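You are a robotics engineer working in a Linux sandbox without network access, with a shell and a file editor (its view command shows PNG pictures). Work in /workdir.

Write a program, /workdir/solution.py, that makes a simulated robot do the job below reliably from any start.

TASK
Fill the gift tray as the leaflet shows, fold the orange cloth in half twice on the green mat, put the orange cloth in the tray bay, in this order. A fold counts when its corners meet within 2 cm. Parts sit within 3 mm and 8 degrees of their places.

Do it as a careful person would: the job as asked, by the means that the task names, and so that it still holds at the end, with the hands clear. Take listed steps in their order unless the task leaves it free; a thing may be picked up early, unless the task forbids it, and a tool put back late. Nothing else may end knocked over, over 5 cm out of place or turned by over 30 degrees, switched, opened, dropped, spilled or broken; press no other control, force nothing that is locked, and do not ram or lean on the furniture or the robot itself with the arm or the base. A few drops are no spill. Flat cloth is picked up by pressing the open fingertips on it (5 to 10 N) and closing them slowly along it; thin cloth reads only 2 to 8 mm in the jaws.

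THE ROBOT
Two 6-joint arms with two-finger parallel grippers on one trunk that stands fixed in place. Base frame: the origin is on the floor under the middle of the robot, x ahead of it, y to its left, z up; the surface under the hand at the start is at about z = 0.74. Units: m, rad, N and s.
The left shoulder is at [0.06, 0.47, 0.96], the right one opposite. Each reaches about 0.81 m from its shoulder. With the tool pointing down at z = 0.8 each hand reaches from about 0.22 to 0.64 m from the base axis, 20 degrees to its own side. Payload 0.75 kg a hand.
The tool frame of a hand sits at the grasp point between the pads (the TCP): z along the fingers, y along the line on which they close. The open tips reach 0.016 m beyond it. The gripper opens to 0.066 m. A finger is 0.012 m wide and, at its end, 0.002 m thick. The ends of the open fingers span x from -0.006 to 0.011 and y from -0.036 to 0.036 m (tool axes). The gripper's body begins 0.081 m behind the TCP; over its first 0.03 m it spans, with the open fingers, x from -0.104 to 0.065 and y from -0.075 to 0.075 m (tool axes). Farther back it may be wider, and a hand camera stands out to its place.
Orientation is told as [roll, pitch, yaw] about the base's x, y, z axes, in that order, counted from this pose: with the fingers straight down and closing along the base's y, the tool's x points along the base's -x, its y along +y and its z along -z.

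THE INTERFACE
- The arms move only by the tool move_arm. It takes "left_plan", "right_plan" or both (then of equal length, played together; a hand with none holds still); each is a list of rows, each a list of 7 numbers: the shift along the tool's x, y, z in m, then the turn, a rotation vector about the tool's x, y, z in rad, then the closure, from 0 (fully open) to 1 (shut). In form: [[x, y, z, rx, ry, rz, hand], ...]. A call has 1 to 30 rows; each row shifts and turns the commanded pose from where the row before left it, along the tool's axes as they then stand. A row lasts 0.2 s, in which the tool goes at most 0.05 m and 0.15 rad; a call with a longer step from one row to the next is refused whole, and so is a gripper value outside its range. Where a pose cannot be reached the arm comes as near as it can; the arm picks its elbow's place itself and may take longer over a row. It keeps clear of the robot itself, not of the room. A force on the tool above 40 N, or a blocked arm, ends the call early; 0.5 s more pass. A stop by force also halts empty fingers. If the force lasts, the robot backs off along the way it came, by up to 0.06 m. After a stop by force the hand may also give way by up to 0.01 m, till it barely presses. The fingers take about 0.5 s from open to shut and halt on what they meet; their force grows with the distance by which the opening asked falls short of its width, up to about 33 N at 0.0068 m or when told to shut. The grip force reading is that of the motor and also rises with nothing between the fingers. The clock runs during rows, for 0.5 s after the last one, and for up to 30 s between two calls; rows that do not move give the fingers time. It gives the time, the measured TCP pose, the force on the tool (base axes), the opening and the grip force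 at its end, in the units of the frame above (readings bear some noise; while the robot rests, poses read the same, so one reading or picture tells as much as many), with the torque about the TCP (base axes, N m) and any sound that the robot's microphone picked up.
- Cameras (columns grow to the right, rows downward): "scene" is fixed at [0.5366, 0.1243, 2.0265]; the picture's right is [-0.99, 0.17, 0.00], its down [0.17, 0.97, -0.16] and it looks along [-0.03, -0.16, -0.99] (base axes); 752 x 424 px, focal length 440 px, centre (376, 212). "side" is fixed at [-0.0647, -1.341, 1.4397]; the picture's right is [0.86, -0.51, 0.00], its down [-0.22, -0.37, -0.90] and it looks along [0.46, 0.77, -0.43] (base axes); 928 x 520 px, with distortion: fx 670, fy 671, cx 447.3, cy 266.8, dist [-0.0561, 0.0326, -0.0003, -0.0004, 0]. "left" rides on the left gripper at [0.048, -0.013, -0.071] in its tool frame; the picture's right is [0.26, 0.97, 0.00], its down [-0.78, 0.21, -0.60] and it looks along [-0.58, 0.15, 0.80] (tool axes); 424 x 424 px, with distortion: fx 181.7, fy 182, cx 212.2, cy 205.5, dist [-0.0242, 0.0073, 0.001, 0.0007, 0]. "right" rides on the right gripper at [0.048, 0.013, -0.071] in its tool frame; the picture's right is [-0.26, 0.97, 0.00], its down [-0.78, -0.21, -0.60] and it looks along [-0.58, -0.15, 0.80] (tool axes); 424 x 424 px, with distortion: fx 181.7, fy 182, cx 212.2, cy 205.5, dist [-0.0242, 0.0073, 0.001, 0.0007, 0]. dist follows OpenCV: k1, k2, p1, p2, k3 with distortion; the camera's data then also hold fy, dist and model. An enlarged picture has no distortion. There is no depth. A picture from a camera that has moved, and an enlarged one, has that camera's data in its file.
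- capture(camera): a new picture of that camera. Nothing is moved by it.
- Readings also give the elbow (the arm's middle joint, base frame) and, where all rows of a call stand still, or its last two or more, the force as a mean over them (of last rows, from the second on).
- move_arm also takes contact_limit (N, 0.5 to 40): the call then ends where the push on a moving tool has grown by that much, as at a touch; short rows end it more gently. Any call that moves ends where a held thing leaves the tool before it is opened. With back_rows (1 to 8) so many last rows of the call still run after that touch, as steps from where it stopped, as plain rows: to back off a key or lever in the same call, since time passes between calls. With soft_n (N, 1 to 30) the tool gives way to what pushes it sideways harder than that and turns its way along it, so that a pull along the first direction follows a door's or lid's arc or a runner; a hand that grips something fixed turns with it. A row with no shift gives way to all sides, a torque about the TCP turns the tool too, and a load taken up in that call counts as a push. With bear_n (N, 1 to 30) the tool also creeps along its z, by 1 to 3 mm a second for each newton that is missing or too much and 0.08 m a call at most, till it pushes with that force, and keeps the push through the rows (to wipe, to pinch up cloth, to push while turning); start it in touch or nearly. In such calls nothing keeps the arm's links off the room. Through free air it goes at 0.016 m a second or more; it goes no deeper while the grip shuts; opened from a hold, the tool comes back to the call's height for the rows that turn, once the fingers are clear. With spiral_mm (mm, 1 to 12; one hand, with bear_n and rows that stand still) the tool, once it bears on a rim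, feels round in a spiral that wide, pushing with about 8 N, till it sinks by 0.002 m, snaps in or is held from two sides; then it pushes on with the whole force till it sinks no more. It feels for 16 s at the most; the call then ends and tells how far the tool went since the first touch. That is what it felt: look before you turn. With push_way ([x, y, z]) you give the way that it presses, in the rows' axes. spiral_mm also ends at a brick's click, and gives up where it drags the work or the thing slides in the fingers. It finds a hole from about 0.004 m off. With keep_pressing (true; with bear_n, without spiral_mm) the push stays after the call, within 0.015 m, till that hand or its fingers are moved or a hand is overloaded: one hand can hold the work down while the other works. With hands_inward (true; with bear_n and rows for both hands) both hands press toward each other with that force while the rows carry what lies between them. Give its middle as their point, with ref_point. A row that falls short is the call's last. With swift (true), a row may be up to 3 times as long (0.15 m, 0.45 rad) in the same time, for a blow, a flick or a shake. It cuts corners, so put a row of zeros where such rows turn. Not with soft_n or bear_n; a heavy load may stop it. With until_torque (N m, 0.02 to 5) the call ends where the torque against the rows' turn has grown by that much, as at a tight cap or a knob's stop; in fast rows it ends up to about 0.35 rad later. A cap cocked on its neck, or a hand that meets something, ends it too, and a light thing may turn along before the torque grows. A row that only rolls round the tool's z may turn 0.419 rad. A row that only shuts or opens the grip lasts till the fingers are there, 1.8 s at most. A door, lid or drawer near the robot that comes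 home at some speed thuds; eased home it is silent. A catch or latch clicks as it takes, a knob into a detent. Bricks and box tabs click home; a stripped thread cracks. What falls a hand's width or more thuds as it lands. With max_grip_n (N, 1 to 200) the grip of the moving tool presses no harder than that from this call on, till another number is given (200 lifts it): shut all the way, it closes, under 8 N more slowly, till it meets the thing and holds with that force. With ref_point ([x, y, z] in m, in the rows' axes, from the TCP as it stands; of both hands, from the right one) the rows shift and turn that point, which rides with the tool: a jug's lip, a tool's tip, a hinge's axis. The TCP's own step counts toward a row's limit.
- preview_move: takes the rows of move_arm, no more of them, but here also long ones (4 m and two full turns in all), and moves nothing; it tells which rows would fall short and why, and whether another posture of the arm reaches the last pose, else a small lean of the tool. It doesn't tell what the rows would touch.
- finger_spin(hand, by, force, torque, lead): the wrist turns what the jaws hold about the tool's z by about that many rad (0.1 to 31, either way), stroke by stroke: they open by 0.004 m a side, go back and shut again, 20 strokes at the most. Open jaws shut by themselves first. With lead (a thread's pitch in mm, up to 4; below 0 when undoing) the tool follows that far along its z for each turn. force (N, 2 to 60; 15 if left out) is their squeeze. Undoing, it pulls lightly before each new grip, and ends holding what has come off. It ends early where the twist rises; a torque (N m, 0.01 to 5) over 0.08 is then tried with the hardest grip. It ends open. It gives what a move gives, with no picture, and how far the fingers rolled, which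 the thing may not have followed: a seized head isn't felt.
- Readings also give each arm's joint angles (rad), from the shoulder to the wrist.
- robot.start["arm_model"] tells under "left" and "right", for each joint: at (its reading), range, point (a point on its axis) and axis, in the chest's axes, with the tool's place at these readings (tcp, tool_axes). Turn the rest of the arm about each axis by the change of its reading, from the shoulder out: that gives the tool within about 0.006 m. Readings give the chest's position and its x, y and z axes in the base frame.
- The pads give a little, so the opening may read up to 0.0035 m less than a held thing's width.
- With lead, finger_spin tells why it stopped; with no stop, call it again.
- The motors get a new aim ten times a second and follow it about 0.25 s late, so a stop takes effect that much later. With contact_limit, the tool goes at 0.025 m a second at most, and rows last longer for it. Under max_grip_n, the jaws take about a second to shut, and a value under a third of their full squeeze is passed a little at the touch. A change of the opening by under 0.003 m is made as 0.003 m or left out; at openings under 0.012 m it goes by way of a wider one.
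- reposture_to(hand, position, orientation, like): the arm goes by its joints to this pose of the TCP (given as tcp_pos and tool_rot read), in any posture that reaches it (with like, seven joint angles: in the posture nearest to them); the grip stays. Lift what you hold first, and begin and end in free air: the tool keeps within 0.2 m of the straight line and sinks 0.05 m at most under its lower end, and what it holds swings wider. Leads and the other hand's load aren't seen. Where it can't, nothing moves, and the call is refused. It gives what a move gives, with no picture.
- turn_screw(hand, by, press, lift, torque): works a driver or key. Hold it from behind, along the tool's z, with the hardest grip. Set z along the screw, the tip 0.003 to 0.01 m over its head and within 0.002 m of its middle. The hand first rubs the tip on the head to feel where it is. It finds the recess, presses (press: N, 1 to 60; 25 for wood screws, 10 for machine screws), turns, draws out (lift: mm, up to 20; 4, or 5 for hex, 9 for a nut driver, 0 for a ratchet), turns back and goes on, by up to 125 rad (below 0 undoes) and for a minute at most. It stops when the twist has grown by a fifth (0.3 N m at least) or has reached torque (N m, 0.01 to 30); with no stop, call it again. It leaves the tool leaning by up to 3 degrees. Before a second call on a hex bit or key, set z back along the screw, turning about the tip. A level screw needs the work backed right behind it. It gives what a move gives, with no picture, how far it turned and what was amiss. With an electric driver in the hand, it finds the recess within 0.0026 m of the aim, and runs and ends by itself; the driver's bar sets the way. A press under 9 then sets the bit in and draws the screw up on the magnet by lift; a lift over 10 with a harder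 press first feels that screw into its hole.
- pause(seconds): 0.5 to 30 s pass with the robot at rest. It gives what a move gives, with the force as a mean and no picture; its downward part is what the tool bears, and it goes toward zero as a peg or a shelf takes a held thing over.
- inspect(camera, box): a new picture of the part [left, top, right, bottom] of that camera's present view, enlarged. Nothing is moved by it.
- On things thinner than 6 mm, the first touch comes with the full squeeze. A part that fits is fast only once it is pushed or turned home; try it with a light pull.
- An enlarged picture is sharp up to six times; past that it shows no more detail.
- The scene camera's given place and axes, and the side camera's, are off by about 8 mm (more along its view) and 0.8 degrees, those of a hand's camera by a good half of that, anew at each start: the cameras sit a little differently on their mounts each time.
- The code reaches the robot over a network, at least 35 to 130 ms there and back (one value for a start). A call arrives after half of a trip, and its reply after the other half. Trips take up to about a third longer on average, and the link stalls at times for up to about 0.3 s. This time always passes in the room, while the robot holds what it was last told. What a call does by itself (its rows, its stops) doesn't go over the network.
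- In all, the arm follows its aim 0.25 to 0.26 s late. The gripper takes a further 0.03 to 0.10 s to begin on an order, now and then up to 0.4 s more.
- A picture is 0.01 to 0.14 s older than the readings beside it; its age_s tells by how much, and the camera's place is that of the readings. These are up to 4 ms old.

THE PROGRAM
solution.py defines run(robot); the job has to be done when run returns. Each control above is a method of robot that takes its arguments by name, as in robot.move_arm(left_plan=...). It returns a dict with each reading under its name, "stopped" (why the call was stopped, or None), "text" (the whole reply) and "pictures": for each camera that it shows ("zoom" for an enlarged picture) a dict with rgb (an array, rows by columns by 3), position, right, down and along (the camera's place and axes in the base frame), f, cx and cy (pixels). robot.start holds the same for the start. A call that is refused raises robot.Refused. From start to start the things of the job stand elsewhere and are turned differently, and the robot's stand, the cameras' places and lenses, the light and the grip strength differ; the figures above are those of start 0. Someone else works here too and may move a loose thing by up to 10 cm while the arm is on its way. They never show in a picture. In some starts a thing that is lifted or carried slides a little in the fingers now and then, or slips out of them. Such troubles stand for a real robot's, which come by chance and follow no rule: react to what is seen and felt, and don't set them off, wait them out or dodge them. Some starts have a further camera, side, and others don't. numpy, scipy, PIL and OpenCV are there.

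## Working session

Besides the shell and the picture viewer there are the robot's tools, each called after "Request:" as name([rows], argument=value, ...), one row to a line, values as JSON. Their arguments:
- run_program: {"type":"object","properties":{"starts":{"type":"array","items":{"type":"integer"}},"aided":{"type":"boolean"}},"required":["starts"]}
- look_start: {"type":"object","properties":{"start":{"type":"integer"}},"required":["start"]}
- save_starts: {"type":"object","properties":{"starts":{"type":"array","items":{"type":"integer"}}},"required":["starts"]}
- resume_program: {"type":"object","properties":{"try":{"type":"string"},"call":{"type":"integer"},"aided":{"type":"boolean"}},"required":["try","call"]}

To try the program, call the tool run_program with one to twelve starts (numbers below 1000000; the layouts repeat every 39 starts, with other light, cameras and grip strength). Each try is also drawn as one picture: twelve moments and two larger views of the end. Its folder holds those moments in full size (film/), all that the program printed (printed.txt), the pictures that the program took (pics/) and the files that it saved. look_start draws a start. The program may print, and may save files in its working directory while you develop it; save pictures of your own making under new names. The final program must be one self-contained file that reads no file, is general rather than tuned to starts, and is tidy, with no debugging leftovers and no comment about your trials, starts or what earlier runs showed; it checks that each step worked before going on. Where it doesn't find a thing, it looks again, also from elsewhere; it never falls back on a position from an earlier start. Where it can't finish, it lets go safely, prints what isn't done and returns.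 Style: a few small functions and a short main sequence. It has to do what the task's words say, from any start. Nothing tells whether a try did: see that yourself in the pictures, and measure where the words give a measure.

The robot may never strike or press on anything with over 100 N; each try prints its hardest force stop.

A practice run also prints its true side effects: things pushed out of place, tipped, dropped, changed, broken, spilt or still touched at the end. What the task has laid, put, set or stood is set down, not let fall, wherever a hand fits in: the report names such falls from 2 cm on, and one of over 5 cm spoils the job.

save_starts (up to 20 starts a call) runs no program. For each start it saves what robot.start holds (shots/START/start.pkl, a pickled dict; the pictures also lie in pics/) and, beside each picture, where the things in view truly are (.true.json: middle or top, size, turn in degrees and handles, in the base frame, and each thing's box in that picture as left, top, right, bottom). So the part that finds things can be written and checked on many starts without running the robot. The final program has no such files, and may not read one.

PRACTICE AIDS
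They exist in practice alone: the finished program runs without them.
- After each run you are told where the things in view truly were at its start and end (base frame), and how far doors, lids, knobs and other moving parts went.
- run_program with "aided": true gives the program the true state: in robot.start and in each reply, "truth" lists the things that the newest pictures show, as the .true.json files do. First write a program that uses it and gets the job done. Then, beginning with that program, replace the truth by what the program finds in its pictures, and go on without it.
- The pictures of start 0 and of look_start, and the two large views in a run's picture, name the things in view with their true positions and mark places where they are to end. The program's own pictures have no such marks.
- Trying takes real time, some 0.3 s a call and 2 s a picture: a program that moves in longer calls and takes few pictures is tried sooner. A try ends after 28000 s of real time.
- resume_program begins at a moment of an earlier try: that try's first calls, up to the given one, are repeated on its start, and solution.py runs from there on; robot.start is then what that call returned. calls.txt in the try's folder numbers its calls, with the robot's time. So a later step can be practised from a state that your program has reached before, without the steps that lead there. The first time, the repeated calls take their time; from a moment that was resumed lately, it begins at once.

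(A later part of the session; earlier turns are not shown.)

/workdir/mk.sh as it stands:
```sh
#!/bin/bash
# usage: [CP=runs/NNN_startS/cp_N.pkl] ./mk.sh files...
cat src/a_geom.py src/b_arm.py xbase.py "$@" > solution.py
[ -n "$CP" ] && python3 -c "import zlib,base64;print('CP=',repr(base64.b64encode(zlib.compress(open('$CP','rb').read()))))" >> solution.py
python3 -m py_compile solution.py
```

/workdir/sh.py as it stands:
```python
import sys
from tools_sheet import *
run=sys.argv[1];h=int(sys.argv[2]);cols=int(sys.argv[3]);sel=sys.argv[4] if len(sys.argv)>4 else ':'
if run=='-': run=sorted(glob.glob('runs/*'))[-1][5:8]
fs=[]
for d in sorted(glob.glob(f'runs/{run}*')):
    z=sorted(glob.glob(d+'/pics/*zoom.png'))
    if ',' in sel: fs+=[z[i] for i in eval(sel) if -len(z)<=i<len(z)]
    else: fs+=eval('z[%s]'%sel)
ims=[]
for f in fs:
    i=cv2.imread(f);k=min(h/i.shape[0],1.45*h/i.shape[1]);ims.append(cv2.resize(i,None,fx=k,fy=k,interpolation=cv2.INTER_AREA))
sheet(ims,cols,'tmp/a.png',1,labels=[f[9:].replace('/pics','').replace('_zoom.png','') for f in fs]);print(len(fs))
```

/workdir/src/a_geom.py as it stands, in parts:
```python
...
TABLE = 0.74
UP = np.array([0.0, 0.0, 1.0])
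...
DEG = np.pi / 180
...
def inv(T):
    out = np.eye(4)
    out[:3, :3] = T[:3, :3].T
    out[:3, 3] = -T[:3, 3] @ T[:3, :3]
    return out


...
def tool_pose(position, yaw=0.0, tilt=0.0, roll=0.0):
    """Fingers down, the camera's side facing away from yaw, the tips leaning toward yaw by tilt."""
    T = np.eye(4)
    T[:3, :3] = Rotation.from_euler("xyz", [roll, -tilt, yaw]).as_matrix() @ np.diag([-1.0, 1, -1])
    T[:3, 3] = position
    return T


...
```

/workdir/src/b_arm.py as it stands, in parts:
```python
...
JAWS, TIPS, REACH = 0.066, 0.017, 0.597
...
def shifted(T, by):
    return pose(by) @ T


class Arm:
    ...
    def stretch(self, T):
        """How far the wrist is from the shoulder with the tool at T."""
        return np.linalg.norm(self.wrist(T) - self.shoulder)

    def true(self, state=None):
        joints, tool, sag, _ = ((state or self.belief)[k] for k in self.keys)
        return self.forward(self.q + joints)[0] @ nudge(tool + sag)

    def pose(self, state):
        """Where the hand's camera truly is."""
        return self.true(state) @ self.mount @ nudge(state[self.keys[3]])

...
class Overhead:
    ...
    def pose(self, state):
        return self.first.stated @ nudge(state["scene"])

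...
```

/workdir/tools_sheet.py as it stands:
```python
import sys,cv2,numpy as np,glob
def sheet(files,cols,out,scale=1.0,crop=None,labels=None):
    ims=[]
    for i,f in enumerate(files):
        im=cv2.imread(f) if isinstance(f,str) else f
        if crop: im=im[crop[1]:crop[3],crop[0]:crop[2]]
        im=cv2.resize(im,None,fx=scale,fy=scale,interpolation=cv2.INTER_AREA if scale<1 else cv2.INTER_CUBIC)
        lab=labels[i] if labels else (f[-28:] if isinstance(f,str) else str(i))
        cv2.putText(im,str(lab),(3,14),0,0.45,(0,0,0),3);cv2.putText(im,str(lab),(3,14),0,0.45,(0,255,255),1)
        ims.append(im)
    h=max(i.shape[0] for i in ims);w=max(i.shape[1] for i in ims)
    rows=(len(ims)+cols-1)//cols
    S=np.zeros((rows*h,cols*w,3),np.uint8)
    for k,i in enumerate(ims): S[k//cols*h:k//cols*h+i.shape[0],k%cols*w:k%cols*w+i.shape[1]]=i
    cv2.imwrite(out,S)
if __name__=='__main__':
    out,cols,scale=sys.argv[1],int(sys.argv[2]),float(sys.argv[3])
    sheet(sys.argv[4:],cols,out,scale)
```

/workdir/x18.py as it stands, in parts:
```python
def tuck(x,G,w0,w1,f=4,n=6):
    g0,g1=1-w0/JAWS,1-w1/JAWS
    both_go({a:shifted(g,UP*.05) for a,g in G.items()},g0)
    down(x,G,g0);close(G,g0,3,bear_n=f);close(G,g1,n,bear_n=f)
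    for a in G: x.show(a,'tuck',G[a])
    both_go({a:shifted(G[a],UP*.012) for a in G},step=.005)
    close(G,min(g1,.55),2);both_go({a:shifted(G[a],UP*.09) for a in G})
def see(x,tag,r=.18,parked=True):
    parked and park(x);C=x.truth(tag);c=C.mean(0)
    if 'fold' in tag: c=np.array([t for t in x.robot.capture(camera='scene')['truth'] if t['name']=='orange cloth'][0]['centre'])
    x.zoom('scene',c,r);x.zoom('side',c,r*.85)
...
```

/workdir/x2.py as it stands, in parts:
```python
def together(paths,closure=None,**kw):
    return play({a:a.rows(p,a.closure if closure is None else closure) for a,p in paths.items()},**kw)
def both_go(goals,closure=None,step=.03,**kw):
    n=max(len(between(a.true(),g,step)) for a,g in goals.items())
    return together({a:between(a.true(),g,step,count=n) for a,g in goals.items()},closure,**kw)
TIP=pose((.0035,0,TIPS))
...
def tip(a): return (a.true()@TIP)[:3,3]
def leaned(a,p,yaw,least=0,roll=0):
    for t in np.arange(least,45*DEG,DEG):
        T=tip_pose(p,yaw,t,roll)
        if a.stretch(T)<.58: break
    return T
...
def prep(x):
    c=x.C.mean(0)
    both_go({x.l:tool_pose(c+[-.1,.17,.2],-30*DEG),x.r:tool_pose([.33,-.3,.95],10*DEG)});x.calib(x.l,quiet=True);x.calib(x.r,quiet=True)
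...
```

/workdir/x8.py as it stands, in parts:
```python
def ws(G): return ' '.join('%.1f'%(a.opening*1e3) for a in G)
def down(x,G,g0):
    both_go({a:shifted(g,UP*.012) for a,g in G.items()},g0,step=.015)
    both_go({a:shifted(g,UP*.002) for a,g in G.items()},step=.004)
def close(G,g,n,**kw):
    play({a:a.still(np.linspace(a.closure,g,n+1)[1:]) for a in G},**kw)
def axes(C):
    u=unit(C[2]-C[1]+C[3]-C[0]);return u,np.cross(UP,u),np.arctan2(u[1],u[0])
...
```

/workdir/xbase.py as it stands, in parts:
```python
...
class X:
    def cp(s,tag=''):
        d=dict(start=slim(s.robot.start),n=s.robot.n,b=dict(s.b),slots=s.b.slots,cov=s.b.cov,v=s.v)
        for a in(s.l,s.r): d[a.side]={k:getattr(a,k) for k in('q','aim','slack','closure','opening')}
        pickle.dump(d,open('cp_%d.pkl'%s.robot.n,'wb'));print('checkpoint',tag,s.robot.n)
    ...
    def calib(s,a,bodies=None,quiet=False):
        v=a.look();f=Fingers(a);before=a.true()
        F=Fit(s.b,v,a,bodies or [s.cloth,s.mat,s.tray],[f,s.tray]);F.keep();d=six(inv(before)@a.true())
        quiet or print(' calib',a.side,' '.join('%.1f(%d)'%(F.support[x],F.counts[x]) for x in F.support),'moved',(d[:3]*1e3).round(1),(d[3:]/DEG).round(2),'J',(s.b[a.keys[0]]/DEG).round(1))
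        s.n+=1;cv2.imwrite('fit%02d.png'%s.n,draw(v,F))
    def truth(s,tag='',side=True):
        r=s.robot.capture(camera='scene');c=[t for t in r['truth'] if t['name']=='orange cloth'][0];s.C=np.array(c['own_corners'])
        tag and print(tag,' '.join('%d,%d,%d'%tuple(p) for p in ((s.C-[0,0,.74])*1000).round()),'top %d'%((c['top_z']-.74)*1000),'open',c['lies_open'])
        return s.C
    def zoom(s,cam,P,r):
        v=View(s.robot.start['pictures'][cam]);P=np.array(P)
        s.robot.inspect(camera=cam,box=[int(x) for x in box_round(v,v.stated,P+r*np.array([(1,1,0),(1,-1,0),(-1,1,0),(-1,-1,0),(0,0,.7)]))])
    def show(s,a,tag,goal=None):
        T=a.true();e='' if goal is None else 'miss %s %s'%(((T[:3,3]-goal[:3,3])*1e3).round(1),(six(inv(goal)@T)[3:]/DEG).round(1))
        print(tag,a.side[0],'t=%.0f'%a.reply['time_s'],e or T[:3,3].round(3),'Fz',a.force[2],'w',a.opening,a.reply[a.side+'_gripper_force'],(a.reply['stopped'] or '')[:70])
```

Request:
run_program(starts=[30,20,15], aided=true)

```text
start 30: the program ran to its end; ended at 79 s after 51 calls; force stops 0; side effects: none; picture: runs/029_start30/film.png
truly, at the start (base frame, m): incense stand middle [0.526, -0.207, 0.757], turned -169.0 degrees; blue powder jar middle [0.605, -0.418, 0.765], turned 145.0 degrees; brass bell middle [0.572, -0.301, 0.779], turned 139.0 degrees; green powder jar middle [0.358, -0.265, 0.765], turned -14.0 degrees; brass candlestick middle [0.279, -0.298, 0.763], turned -128.0 degrees; white candle middle [0.461, -0.225, 0.765], turned -2.0 degrees; stubby incense stick middle [0.427, -0.302, 0.758], turned 3.0 degrees; orange cloth middle [0.439, 0.009, 0.742], its own corners [[0.257, 0.16, 0.74], [0.282, -0.168, 0.74], [0.621, -0.144, 0.74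], [0.596, 0.185, 0.74]], 100% lying open; green mat top [0.547, -0.18, 0.74], turned -90.0 degrees; tray bay top [0.365, -0.485, 0.745], turned -90.0 degrees; red-lined gift tray middle [0.396, -0.485, 0.752], turned -90.0 degrees; leaflet middle [0.768, -0.468, 0.873], turned -82.0 degrees
truly, at the end (base frame, m): incense stand middle [0.526, -0.207, 0.757], turned -169.0 degrees; blue powder jar middle [0.605, -0.418, 0.765], turned 145.0 degrees; brass bell middle [0.572, -0.301, 0.779], turned 139.0 degrees; green powder jar middle [0.358, -0.265, 0.765], turned -14.0 degrees; brass candlestick middle [0.279, -0.298, 0.763], turned -128.0 degrees; white candle middle [0.461, -0.225, 0.765], turned -2.0 degrees; stubby incense stick middle [0.427, -0.302, 0.758], turned 3.0 degrees; orange cloth middle [0.357, 0.021, 0.761], its own corners [[0.292, 0.073, 0.74], [0.289, -0.001, 0.74], [0.279, -0.023, 0.74], [0.501, -0.066, 0.742]], 32% lying open; green mat top [0.547, -0.18, 0.74], turned -90.0 degrees; tray bay top [0.365, -0.485, 0.745], turned -90.0 degrees; red-lined gift tray middle [0.396, -0.485, 0.752], turned -90.0 degrees; floor fan vanes middle [0.447, 0.684, 0.99], turned to 0.0 degrees (shut 0.0, open 180.0)
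truly, parts that move: floor fan vanes turns from 0 (shut) to 180 (open) degrees: 0 at the start, 0 to 0 on the way, 0 at the end
start 257,160,0 282,-168,0 621,-144,0 596,185,0 top 17 open 1.0
tuck l t=19 miss [ 2.9 -3.8  0.6] [-0.5 -0.2 -0.4] Fz 6.5 w 0.0072 0.0 
tucked 262,153,0 285,-151,0 611,-139,0 596,185,0 top 31 open 0.93
light l t=39 miss [ 0.2 -1.8  1.9] [ 0.3 -0.7 -0.7] Fz 1.6 w 0.0 20.1 
light r t=39 miss [ 1.3 -2.5  0.1] [0.2 0.4 0.4] Fz 1.5 w 0.0015 33.1 
checkpoint light 21
hung 292,69,0 273,-33,51 264,-63,45 548,2,0 top 192 open 0.35
held 0.0 1.5
checkpoint hung 28
laid l t=53 miss [ 0.5  1.  -0.5] [ 0.4 -0.2  0.1] Fz 2.9 w 0.0 20.1 
laid r t=53 miss [ 2.4 -0.5 -1.6] [ 0.3 -0.3  0.2] Fz 3.3 w 0.0015 33.0 
fold1 292,73,0 289,-1,0 279,-23,0 501,-66,2 top 67 open 0.32
gaps [-209.  139.   -2.] [10. 22.  0.]
checkpoint fold1 38
tuck l t=72 miss [-2.3  1.4 -1.1] [-0.1  0.4  0.3] Fz 3.4 w 0.0087 0.7 
tuck2 fold 292,73,0 289,-1,0 279,-23,0 501,-66,2 top 67 open 0.32
checkpoint tuck2 51

start 20: the program ran to its end; ended at 80 s after 51 calls; force stops 0; side effects: none; picture: runs/029_start20/film.png
truly, at the start (base frame, m): incense stand middle [0.441, -0.216, 0.757], turned 123.0 degrees; blue powder jar middle [0.556, -0.294, 0.765], turned 106.0 degrees; brass bell middle [0.447, -0.288, 0.779], turned -110.0 degrees; green powder jar middle [0.585, -0.22, 0.765], turned -39.0 degrees; brass candlestick middle [0.362, -0.216, 0.763], turned 79.0 degrees; white candle middle [0.36, -0.303, 0.765], turned -97.0 degrees; stubby incense stick middle [0.3, -0.198, 0.758], turned -62.0 degrees; orange cloth middle [0.436, 0.045, 0.742], its own corners [[0.227, 0.156, 0.74], [0.318, -0.161, 0.74], [0.645, -0.068, 0.74], [0.554, 0.25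, 0.74]], 100% lying open; green mat top [0.547, -0.18, 0.74], turned -90.0 degrees; tray bay top [0.365, -0.485, 0.745], turned -90.0 degrees; red-lined gift tray middle [0.396, -0.485, 0.752], turned -90.0 degrees
truly, at the end (base frame, m): incense stand middle [0.441, -0.216, 0.757], turned 123.0 degrees; blue powder jar middle [0.556, -0.294, 0.765], turned 106.0 degrees; brass bell middle [0.447, -0.288, 0.779], turned -110.0 degrees; green powder jar middle [0.585, -0.22, 0.765], turned -39.0 degrees; brass candlestick middle [0.362, -0.216, 0.763], turned 79.0 degrees; white candle middle [0.36, -0.303, 0.765], turned -97.0 degrees; stubby incense stick middle [0.3, -0.198, 0.758], turned -62.0 degrees; orange cloth middle [0.437, 0.086, 0.744], its own corners [[0.611, 0.061, 0.74], [0.291, -0.005, 0.74], [0.287, -0.015, 0.741], [0.602, 0.045, 0.752]], 41% lying open; green mat top [0.547, -0.18, 0.74], turned -90.0 degrees; tray bay top [0.365, -0.485, 0.745], turned -90.0 degrees; floor fan vanes middle [0.447, 0.684, 0.99], turned to 0.0 degrees (shut 0.0, open 180.0); red-lined gift tray middle [0.396, -0.485, 0.752], turned -90.0 degrees
truly, parts that move: floor fan vanes turns from 0 (shut) to 180 (open) degrees: 0 at the start, 0 to 0 on the way, 0 at the end
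start 227,156,0 318,-161,0 645,-68,0 554,250,0 top 17 open 1.0
tuck l t=13 miss [ 1.1 -5.2  0.2] [-0.3 -1.   0.3] Fz 7.8 w 0.0068 0.1 
tucked 226,157,0 323,-148,0 631,-53,0 552,239,0 top 24 open 0.93
light l t=42 miss [-1.3  1.7 -0.1] [0.1 0.2 0.1] Fz 3.8 w 0.0018 5.6 
light r t=42 miss [-0.1  0.3  0.6] [ 0.  -0.2  0.1] Fz 4.1 w 0.0016 24.0 
checkpoint light 21
hung 614,19,53 296,-75,52 295,-92,43 619,-16,34 top 196 open 0.1
held 1.8 1.6
checkpoint hung 28
laid l t=56 miss [ 0.8 -0.4  0.3] [-0.1  0.1  0. ] Fz 2.7 w 0.0018 5.9 
laid r t=56 miss [ 2.  -0.5 -0.6] [0.1 0.4 0.2] Fz 2.3 w 0.0016 24.4 
fold1 618,37,0 292,-20,0 289,-33,1 610,20,8 top 28 open 0.45
gaps [ 8. 17. -8.] [ 3. 13. -1.]
checkpoint fold1 38
tuck l t=74 miss [ 0.3 -2.2 -0.1] [-0.4 -0.3  0.4] Fz 7.6 w 0.0068 0.9 
tuck2 fold 611,61,0 291,-5,0 287,-15,1 602,45,12 top 33 open 0.41
checkpoint tuck2 51

start 15: the program ran to its end; ended at 77 s after 51 calls; force stops 0; side effects: none; picture: runs/029_start15/film.png
truly, at the start (base frame, m): incense stand middle [0.546, -0.187, 0.757], turned 12.0 degrees; blue powder jar middle [0.389, -0.192, 0.765], turned -138.0 degrees; brass bell middle [0.647, -0.26, 0.779], turned -146.0 degrees; green powder jar middle [0.542, -0.258, 0.765], turned -66.0 degrees; brass candlestick middle [0.369, -0.274, 0.763], turned 18.0 degrees; white candle middle [0.29, -0.215, 0.765], turned 85.0 degrees; stubby incense stick middle [0.472, -0.289, 0.758], turned -131.0 degrees; orange cloth middle [0.448, 0.077, 0.742], its own corners [[0.265, 0.227, 0.74], [0.292, -0.102, 0.74], [0.631, -0.074, 0.74], [0.603, 0.255, 0.74]], 100% lying open; green mat top [0.597, -0.13, 0.74], turned -90.0 degrees; tray bay top [0.415, -0.435, 0.745], turned -90.0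 degrees; red-lined gift tray middle [0.446, -0.435, 0.752], turned -90.0 degrees
truly, at the end (base frame, m): incense stand middle [0.546, -0.187, 0.757], turned 12.0 degrees; blue powder jar middle [0.389, -0.192, 0.765], turned -138.0 degrees; brass bell middle [0.647, -0.26, 0.779], turned -146.0 degrees; green powder jar middle [0.542, -0.258, 0.765], turned -66.0 degrees; brass candlestick middle [0.369, -0.274, 0.763], turned 18.0 degrees; white candle middle [0.29, -0.215, 0.765], turned 85.0 degrees; stubby incense stick middle [0.472, -0.289, 0.758], turned -131.0 degrees; orange cloth middle [0.442, 0.082, 0.745], its own corners [[0.612, 0.044, 0.746], [0.299, -0.013, 0.74], [0.295, -0.02, 0.741], [0.606, 0.043, 0.746]], 42% lying open; green mat top [0.597, -0.13, 0.74], turned -90.0 degrees; tray bay top [0.415, -0.435, 0.745], turned -90.0 degrees; red-lined gift tray middle [0.446, -0.435, 0.752], turned -90.0 degrees; floor fan vanes middle [0.497, 0.735, 0.99], turned to 0.0 degrees (shut 0.0, open 180.0)
truly, parts that move: floor fan vanes turns from 0 (shut) to 180 (open) degrees: 0 at the start, 0 to 0 on the way, 0 at the end
start 265,227,0 292,-102,0 631,-74,0 603,255,0 top 17 open 1.0
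tuck l t=14 miss [ 1.9 -0.5 -0.1] [-0.2 -0.5 -0.7] Fz 7.4 w 0.0067 1.1 
tucked 271,219,0 294,-85,0 626,-59,0 600,243,0 top 31 open 0.92
light l t=34 miss [-0.7  1.2  0.9] [0.2 0.2 0.1] Fz 1.0 w 0.0017 23.6 
light r t=34 miss [-2.6 -0.1 -0.7] [-0.6 -0.2 -0.4] Fz 3.0 w 0.0017 24.3 
checkpoint light 21
hung 633,-18,41 304,-70,39 300,-99,41 628,-20,41 top 199 open 0.09
held 1.7 1.4
checkpoint hung 28
laid l t=47 miss [ 1.1 -0.5  0.6] [ 0.1 -0.3 -0.1] Fz 1.9 w 0.0017 24.6 
laid r t=47 miss [ 1.8  0.1 -0.7] [ 0.3 -0.5  0.1] Fz 2.5 w 0.0014 23.9 
fold1 620,21,5 298,-29,0 294,-39,1 617,18,6 top 34 open 0.46
gaps [ 3.  3. -1.] [ 4. 10. -1.]
checkpoint fold1 38
tuck l t=70 miss [ 2.3 -1.3 -0.3] [-0.1 -0.9 -0.9] Fz 6.6 w 0.0084 0.1 
tuck2 fold 612,44,6 299,-13,0 295,-20,1 606,43,6 top 44 open 0.42
checkpoint tuck2 51
```

```bash
cd /workdir && python3 sh.py - 250 7
```

```text
21
```

View /workdir/tmp/a.png

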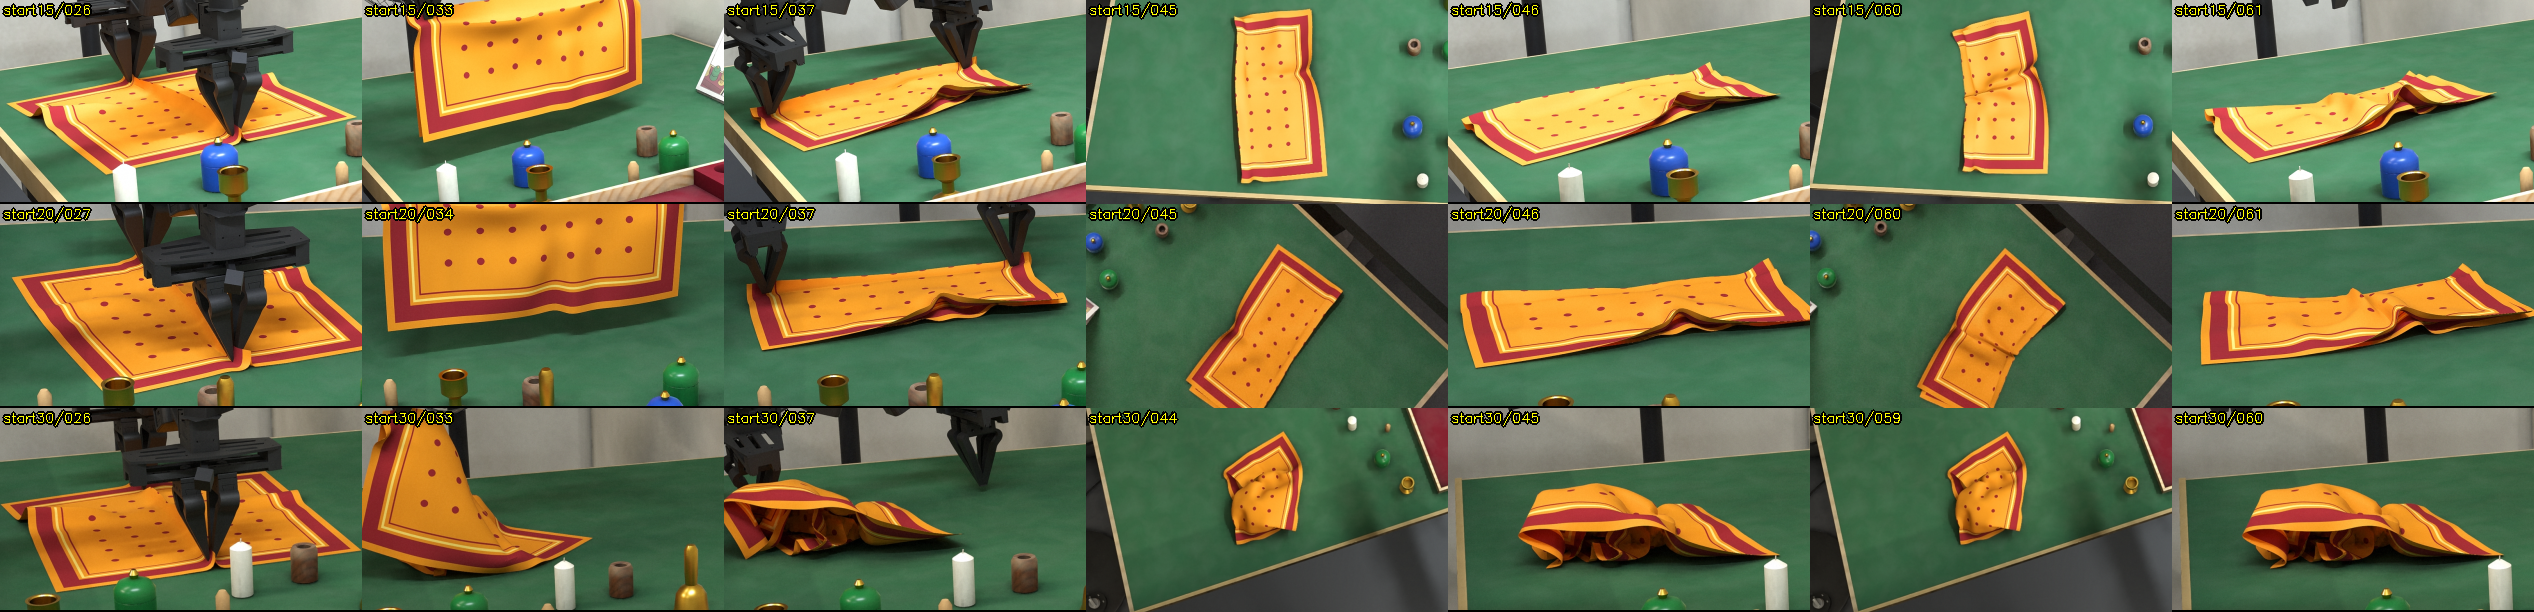

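```bash
cd /workdir && cat >> x18.py <<'E'
def pressed(x,G,w0=.046,f=3,cal=True):
    g0=1-w0/JAWS
    both_go({a:shifted(g,UP*.09) for a,g in G.items()},g0)
    for a in G: cal and x.calib(a,[x.mat,x.tray],quiet=True)
    down(x,G,g0);close(G,g0,3,bear_n=f);close(G,1,8,bear_n=f)
    if max(a.opening for a in G)>.006: close(G,1,4,bear_n=f)
    for a in G: x.show(a,'pressed',G[a])
    return min(a.opening for a in G)>.0007
class Pair:
    def __init__(s,x,half=None,least=0):
        s.x=x;l,r=x.l,x.r;s.sg={l:1,r:-1};d=tip(l)-tip(r);s.c=(tip(l)+tip(r))/2;s.ang=np.arctan2(d[1],d[0]);s.half=half or np.linalg.norm(d[:2])/2;s.least=least;s.h=s.c[2]-TABLE;s.roll=0
    def at(s,a,c,ang,h,roll):
        d=np.array([np.cos(ang),np.sin(ang),0]);p=np.r_[c[:2],TABLE+h]+s.sg[a]*s.half*d;yaw=ang-np.pi*(s.sg[a]>0)
        R=pose(rotvec=d*roll)@tool_pose((0,0,0),yaw,s.least);lean=np.arctan2(*(p-a.shoulder)[1::-1])
        for t in np.arange(0,55*DEG,DEG):
            T=pose(p)@pose(rotvec=-t*np.array([-np.sin(lean),np.cos(lean),0]))@R@inv(TIP)
            if a.stretch(T)<.58: break
        return T
    def go(s,*ways,step=.015):
        P={a:[] for a in s.sg}
        for c,ang,h,roll in ways:
            k=int(max(np.hypot(np.linalg.norm(c[:2]-s.c[:2]),h-s.h)/step,abs(ang-s.ang)/.09,abs(roll-s.roll)/.09))+1
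            for t in np.linspace(0,1,k+1)[1:]:
                for a in P: P[a].append(s.at(a,s.c[:2]+(c[:2]-s.c[:2])*t,s.ang+(ang-s.ang)*t,s.h+(h-s.h)*t,s.roll+(roll-s.roll)*t))
            s.c,s.ang,s.h,s.roll=c,ang,h,roll
        together(P)
def gaps(C,n,pairs):
    d=np.cross(UP,n);return ' '.join('(%d,%d,%d)'%tuple(np.round(np.array([(C[i]-C[j])@n,(C[i]-C[j])@d,(C[i]-C[j])[2]])*1e3)) for i,j in pairs)
def crease1(x,w1=.015):
    l,r=x.l,x.r;C=x.truth('start');u,v,yaw=axes(C);c=C.mean(0);c[2]=TABLE
    g=leaned(l,c+v*.025,yaw-90*DEG);l.go(shifted(g,UP*.09));x.calib(l,quiet=True)
    tuck(x,{l:g},.05,w1);C=x.truth('tucked');C[:,2]=TABLE
    G={l:leaned(l,(C[0]+C[3])/2-v*.018,yaw-90*DEG),r:leaned(r,(C[1]+C[2])/2+v*.018,yaw+90*DEG)}
    return pressed(x,G)
E
cat > x19r.py <<'E'
def run(robot):
    x=X(robot);prep(x);l,r=x.l,x.r
    if not crease1(x): return
    P=Pair(x);print('half',P.half);P.half+=.001;turn=15*DEG;n=-np.array([np.sin(turn),-np.cos(turn),0]);s0=np.array([.445,.05,0])-n*.1
    P.go((P.c,P.ang,.19,0),(s0,turn,.19,0),step=.025);C=x.truth('hung');print(ws(P.sg));x.cp('hung');x.zoom('side',s0+UP*.8,.17)
    for name,way in (('a',[(.095,.08,0),(.185,.008,0)]),('b',[(0,.15,0),(.03,.115,0),(.09,.07,0),(.15,.02,0),(.19,.005,0)]),('c',[(0,.15,0),(.06,.115,0),(.14,.06,0),(.22,.02,0),(.235,.005,0)]),('d',[(0,.15,0),(.03,.115,-10),(.09,.07,-25),(.15,.02,-35),(.19,.008,-35)])):
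        W=[(s0+n*s,turn,h,ro*DEG) for s,h,ro in way];P.go(*W);C=x.truth();print('LAY',name,gaps(C,n,((0,3),(1,2))),ws(P.sg),'len',[round(1e3*(P.c-p)@n) for p in C]);x.zoom('side',tip(r)-n*.05,.09)
        if name!='d': P.go((s0+n*.06,turn,.13,0),(s0,turn,.19,0),step=.025)
    close(P.sg,.7,2);both_go({a:shifted(a.true(),UP*.08+n*.03) for a in P.sg});see(x,'fold1');print('END',gaps(x.C,n,((0,3),(1,2))));x.cp('fold1')
E
./mk.sh x2.py x8.py x18.py x19r.py
```

```text
(no output)
```

Request:
run_program(starts=[30,20,15], aided=true)

```text
start 30: the program ran to its end; ended at 75 s after 47 calls; force stops 0; side effects: none; picture: runs/030_start30/film.png
truly, at the start (base frame, m): incense stand middle [0.526, -0.207, 0.757], turned -169.0 degrees; blue powder jar middle [0.605, -0.418, 0.765], turned 145.0 degrees; brass bell middle [0.572, -0.301, 0.779], turned 139.0 degrees; green powder jar middle [0.358, -0.265, 0.765], turned -14.0 degrees; brass candlestick middle [0.279, -0.298, 0.763], turned -128.0 degrees; white candle middle [0.461, -0.225, 0.765], turned -2.0 degrees; stubby incense stick middle [0.427, -0.302, 0.758], turned 3.0 degrees; orange cloth middle [0.439, 0.009, 0.742], its own corners [[0.257, 0.16, 0.74], [0.282, -0.168, 0.74], [0.621, -0.144, 0.74], [0.596, 0.185, 0.74]], 100% lying open; green mat top [0.547, -0.18, 0.74], turned -90.0 degrees; tray bay top [0.365, -0.485, 0.745], turned -90.0 degrees; red-lined gift tray middle [0.396, -0.485, 0.752], turned -90.0 degrees; leaflet middle [0.768, -0.468, 0.873], turned -82.0 degrees
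truly, at the end (base frame, m): incense stand middle [0.526, -0.207, 0.757], turned -169.0 degrees; blue powder jar middle [0.605, -0.418, 0.765], turned 145.0 degrees; brass bell middle [0.572, -0.301, 0.779], turned 139.0 degrees; green powder jar middle [0.358, -0.265, 0.765], turned -14.0 degrees; brass candlestick middle [0.279, -0.298, 0.763], turned -128.0 degrees; white candle middle [0.461, -0.225, 0.765], turned -2.0 degrees; stubby incense stick middle [0.427, -0.302, 0.758], turned 3.0 degrees; orange cloth middle [0.441, 0.092, 0.743], its own corners [[0.624, 0.06, 0.74], [0.294, -0.015, 0.744], [0.287, -0.007, 0.756], [0.616, 0.08, 0.758]], 42% lying open; green mat top [0.547, -0.18, 0.74], turned -90.0 degrees; tray bay top [0.365, -0.485, 0.745], turned -90.0 degrees; floor fan vanes middle [0.447, 0.684, 0.99], turned to 0.0 degrees (shut 0.0, open 180.0); red-lined gift tray middle [0.396, -0.485, 0.752], turned -90.0 degrees
truly, parts that move: floor fan vanes turns from 0 (shut) to 180 (open) degrees: 0 at the start, 0 to 0 on the way, 0 at the end
start 257,160,0 282,-168,0 621,-144,0 596,185,0 top 17 open 1.0
tuck l t=14 miss [-0.1 -2.4  0.3] [-0.4  0.1  0.6] Fz 7.3 w 0.0138 1.4 
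tucked 258,159,0 286,-159,0 615,-131,0 593,180,0 top 27 open 0.95
pressed l t=29 miss [ 2.6 -1.1 -0.2] [-0.4  0.   0.6] Fz 6.7 w 0.0015 33.1 
pressed r t=29 miss [-1.   1.1 -0.7] [ 0.1 -0.4 -0.1] Fz 7.1 w 0.0015 32.5 
half 0.13844584882937894
hung 623,32,51 302,-67,55 311,-114,49 640,-36,50 top 197 open 0.14
1.8 1.5
checkpoint hung 24
LAY a (4,-2,-31) (14,-3,-26) 1.5 1.5 len [100, 115, 129, 103]
LAY b (-18,-3,-19) (3,-5,-11) 1.5 1.5 len [126, 125, 128, 107]
LAY c (-17,-3,-18) (2,-4,-7) 1.5 1.5 len [129, 121, 123, 111]
LAY d (-21,-4,-18) (-10,-6,-9) 1.5 1.5 len [129, 117, 107, 108]
fold1 624,60,0 294,-15,4 287,-7,16 616,80,18 top 18 open 0.42
END (-21,-3,-18) (-10,-5,-12)
checkpoint fold1 47

start 20: the program ran to its end; ended at 77 s after 47 calls; force stops 0; side effects: none; picture: runs/030_start20/film.png
truly, at the start (base frame, m): incense stand middle [0.441, -0.216, 0.757], turned 123.0 degrees; blue powder jar middle [0.556, -0.294, 0.765], turned 106.0 degrees; brass bell middle [0.447, -0.288, 0.779], turned -110.0 degrees; green powder jar middle [0.585, -0.22, 0.765], turned -39.0 degrees; brass candlestick middle [0.362, -0.216, 0.763], turned 79.0 degrees; white candle middle [0.36, -0.303, 0.765], turned -97.0 degrees; stubby incense stick middle [0.3, -0.198, 0.758], turned -62.0 degrees; orange cloth middle [0.436, 0.045, 0.742], its own corners [[0.227, 0.156, 0.74], [0.318, -0.161, 0.74], [0.645, -0.068, 0.74], [0.554, 0.25, 0.74]], 100% lying open; green mat top [0.547, -0.18, 0.74], turned -90.0 degrees; tray bay top [0.365, -0.485, 0.745], turned -90.0 degrees; red-lined gift tray middle [0.396, -0.485, 0.752], turned -90.0 degrees
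truly, at the end (base frame, m): incense stand middle [0.441, -0.216, 0.757], turned 123.0 degrees; blue powder jar middle [0.556, -0.294, 0.765], turned 106.0 degrees; brass bell middle [0.447, -0.288, 0.779], turned -110.0 degrees; green powder jar middle [0.585, -0.22, 0.765], turned -39.0 degrees; brass candlestick middle [0.362, -0.216, 0.763], turned 79.0 degrees; white candle middle [0.36, -0.303, 0.765], turned -97.0 degrees; stubby incense stick middle [0.3, -0.198, 0.758], turned -62.0 degrees; orange cloth middle [0.438, 0.092, 0.742], its own corners [[0.619, 0.061, 0.743], [0.296, -0.015, 0.742], [0.289, -0.018, 0.743], [0.617, 0.062, 0.745]], 42% lying open; green mat top [0.547, -0.18, 0.74], turned -90.0 degrees; tray bay top [0.365, -0.485, 0.745], turned -90.0 degrees; floor fan vanes middle [0.447, 0.684, 0.99], turned to 0.0 degrees (shut 0.0, open 180.0); red-lined gift tray middle [0.396, -0.485, 0.752], turned -90.0 degrees
truly, parts that move: floor fan vanes turns from 0 (shut) to 180 (open) degrees: 0 at the start, 0 to 0 on the way, 0 at the end
start 227,156,0 318,-161,0 645,-68,0 554,250,0 top 17 open 1.0
tuck l t=13 miss [ 4.1 -2.2  0.3] [-0.5 -1.   0.2] Fz 8.2 w 0.0144 0.6 
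tucked 227,154,0 322,-150,0 637,-56,0 552,244,0 top 26 open 0.95
pressed l t=33 miss [ 0.1  0.1 -0.1] [-0.  -0.1 -0.3] Fz 6.4 w 0.0016 23.8 
pressed r t=33 miss [0.5 1.6 0.8] [ 0.5  0.2 -0.4] Fz 7.0 w 0.0016 23.3 
half 0.13894597907448117
hung 629,6,43 305,-87,56 309,-110,46 636,-20,50 top 198 open 0.1
1.6 1.6
checkpoint hung 24
LAY a (-4,1,0) (15,-2,0) 1.6 1.6 len [131, 123, 138, 127]
LAY b (-1,0,-1) (14,-4,-1) 1.6 1.6 len [129, 125, 138, 128]
LAY c (-2,1,-1) (12,-4,-1) 1.6 1.6 len [125, 121, 134, 123]
LAY d (-1,-2,-2) (2,-8,-1) 1.6 1.8 len [126, 117, 119, 126]
fold1 619,61,3 296,-15,2 289,-18,3 617,62,5 top 18 open 0.42
END (-1,-2,-2) (1,-8,-1)
checkpoint fold1 47

start 15: the program ran to its end; ended at 74 s after 47 calls; force stops 0; side effects: none; picture: runs/030_start15/film.png
truly, at the start (base frame, m): incense stand middle [0.546, -0.187, 0.757], turned 12.0 degrees; blue powder jar middle [0.389, -0.192, 0.765], turned -138.0 degrees; brass bell middle [0.647, -0.26, 0.779], turned -146.0 degrees; green powder jar middle [0.542, -0.258, 0.765], turned -66.0 degrees; brass candlestick middle [0.369, -0.274, 0.763], turned 18.0 degrees; white candle middle [0.29, -0.215, 0.765], turned 85.0 degrees; stubby incense stick middle [0.472, -0.289, 0.758], turned -131.0 degrees; orange cloth middle [0.448, 0.077, 0.742], its own corners [[0.265, 0.227, 0.74], [0.292, -0.102, 0.74], [0.631, -0.074, 0.74], [0.603, 0.255, 0.74]], 100% lying open; green mat top [0.597, -0.13, 0.74], turned -90.0 degrees; tray bay top [0.415, -0.435, 0.745], turned -90.0 degrees; red-lined gift tray middle [0.446, -0.435, 0.752], turned -90.0 degrees
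truly, at the end (base frame, m): incense stand middle [0.546, -0.187, 0.757], turned 12.0 degrees; blue powder jar middle [0.389, -0.192, 0.765], turned -138.0 degrees; brass bell middle [0.647, -0.26, 0.779], turned -146.0 degrees; green powder jar middle [0.542, -0.258, 0.765], turned -66.0 degrees; brass candlestick middle [0.369, -0.274, 0.763], turned 18.0 degrees; white candle middle [0.29, -0.215, 0.765], turned 85.0 degrees; stubby incense stick middle [0.472, -0.289, 0.758], turned -131.0 degrees; orange cloth middle [0.438, 0.091, 0.743], its own corners [[0.618, 0.057, 0.743], [0.296, -0.018, 0.742], [0.286, -0.015, 0.742], [0.614, 0.056, 0.743]], 42% lying open; green mat top [0.597, -0.13, 0.74], turned -90.0 degrees; tray bay top [0.415, -0.435, 0.745], turned -90.0 degrees; red-lined gift tray middle [0.446, -0.435, 0.752], turned -90.0 degrees; floor fan vanes middle [0.497, 0.735, 0.99], turned to 0.0 degrees (shut 0.0, open 180.0)
truly, parts that move: floor fan vanes turns from 0 (shut) to 180 (open) degrees: 0 at the start, 0 to 0 on the way, 0 at the end
start 265,227,0 292,-102,0 631,-74,0 603,255,0 top 17 open 1.0
tuck l t=13 miss [ 3.3 -0.4  0.2] [-0.2 -0.8  0. ] Fz 6.4 w 0.0149 0.0 
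tucked 266,220,0 294,-88,0 628,-58,0 599,247,0 top 30 open 0.93
pressed l t=30 miss [ 2.9  1.8 -0.9] [-0.5 -0.1  0.8] Fz 5.9 w 0.0017 21.3 
pressed r t=30 miss [ 0.4  2.  -0.7] [ 0.1 -0.6  0.9] Fz 7.8 w 0.0017 24.3 
half 0.1355890516811371
hung 631,8,42 307,-85,46 310,-119,48 625,5,40 top 199 open 0.1
1.9 1.7
checkpoint hung 24
LAY a (20,-3,1) (7,-7,-1) 1.7 1.7 len [105, 135, 142, 125]
LAY b (1,-1,0) (6,-6,-1) 1.7 1.7 len [132, 126, 131, 132]
LAY c (-1,-1,0) (2,-7,-1) 1.7 1.7 len [133, 125, 127, 132]
LAY d (0,-4,-1) (-5,-9,0) 1.7 1.7 len [129, 117, 113, 129]
fold1 618,57,3 296,-18,2 286,-15,2 614,56,3 top 21 open 0.42
END (0,-4,0) (-5,-9,0)
checkpoint fold1 47
```

```bash
cd /workdir && python3 sh.py - 230 7
```

```text
21
```

View /workdir/tmp/a.png

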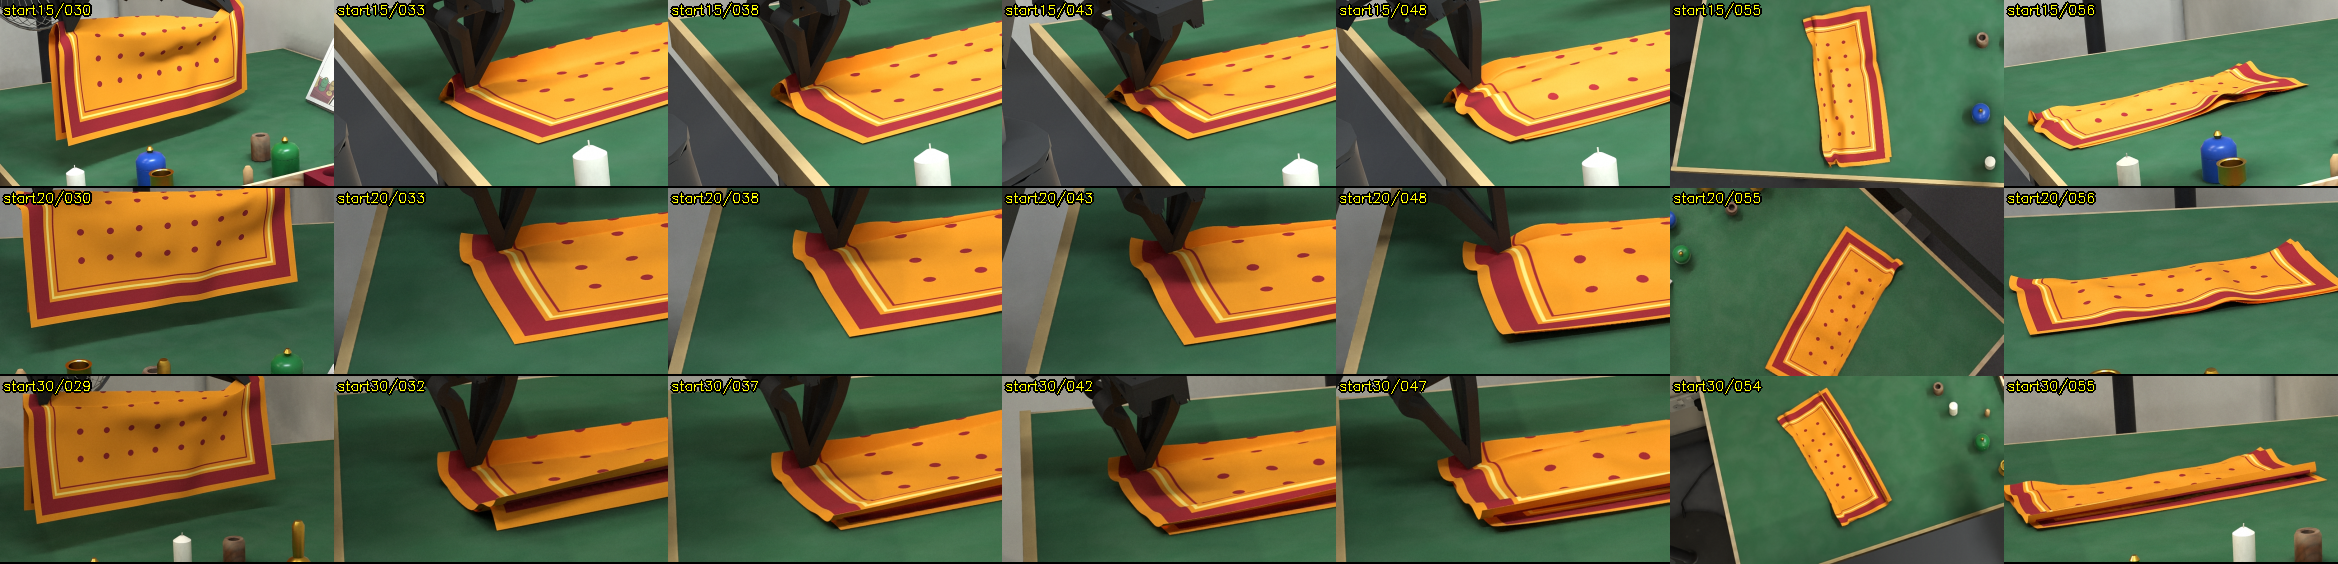

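```bash
cd /workdir && python3 - <<'E'
import cv2,numpy as np
from tools_sheet import sheet
fs=['030_start20/pics/055','030_start20/pics/056','030_start15/pics/055','030_start15/pics/030','029_start15/pics/045','029_start15/pics/046']
ims=[cv2.imread(f'runs/{f}_zoom.png') for f in fs];print([i.shape for i in ims])
sheet([cv2.resize(i,None,fx=640/i.shape[1],fy=640/i.shape[1],interpolation=cv2.INTER_AREA) for i in ims],3,'tmp/a.png',1)
E
```

```text
[(424, 752, 3), (518, 928, 3), (424, 752, 3), (518, 928, 3), (424, 752, 3), (518, 928, 3)]
```

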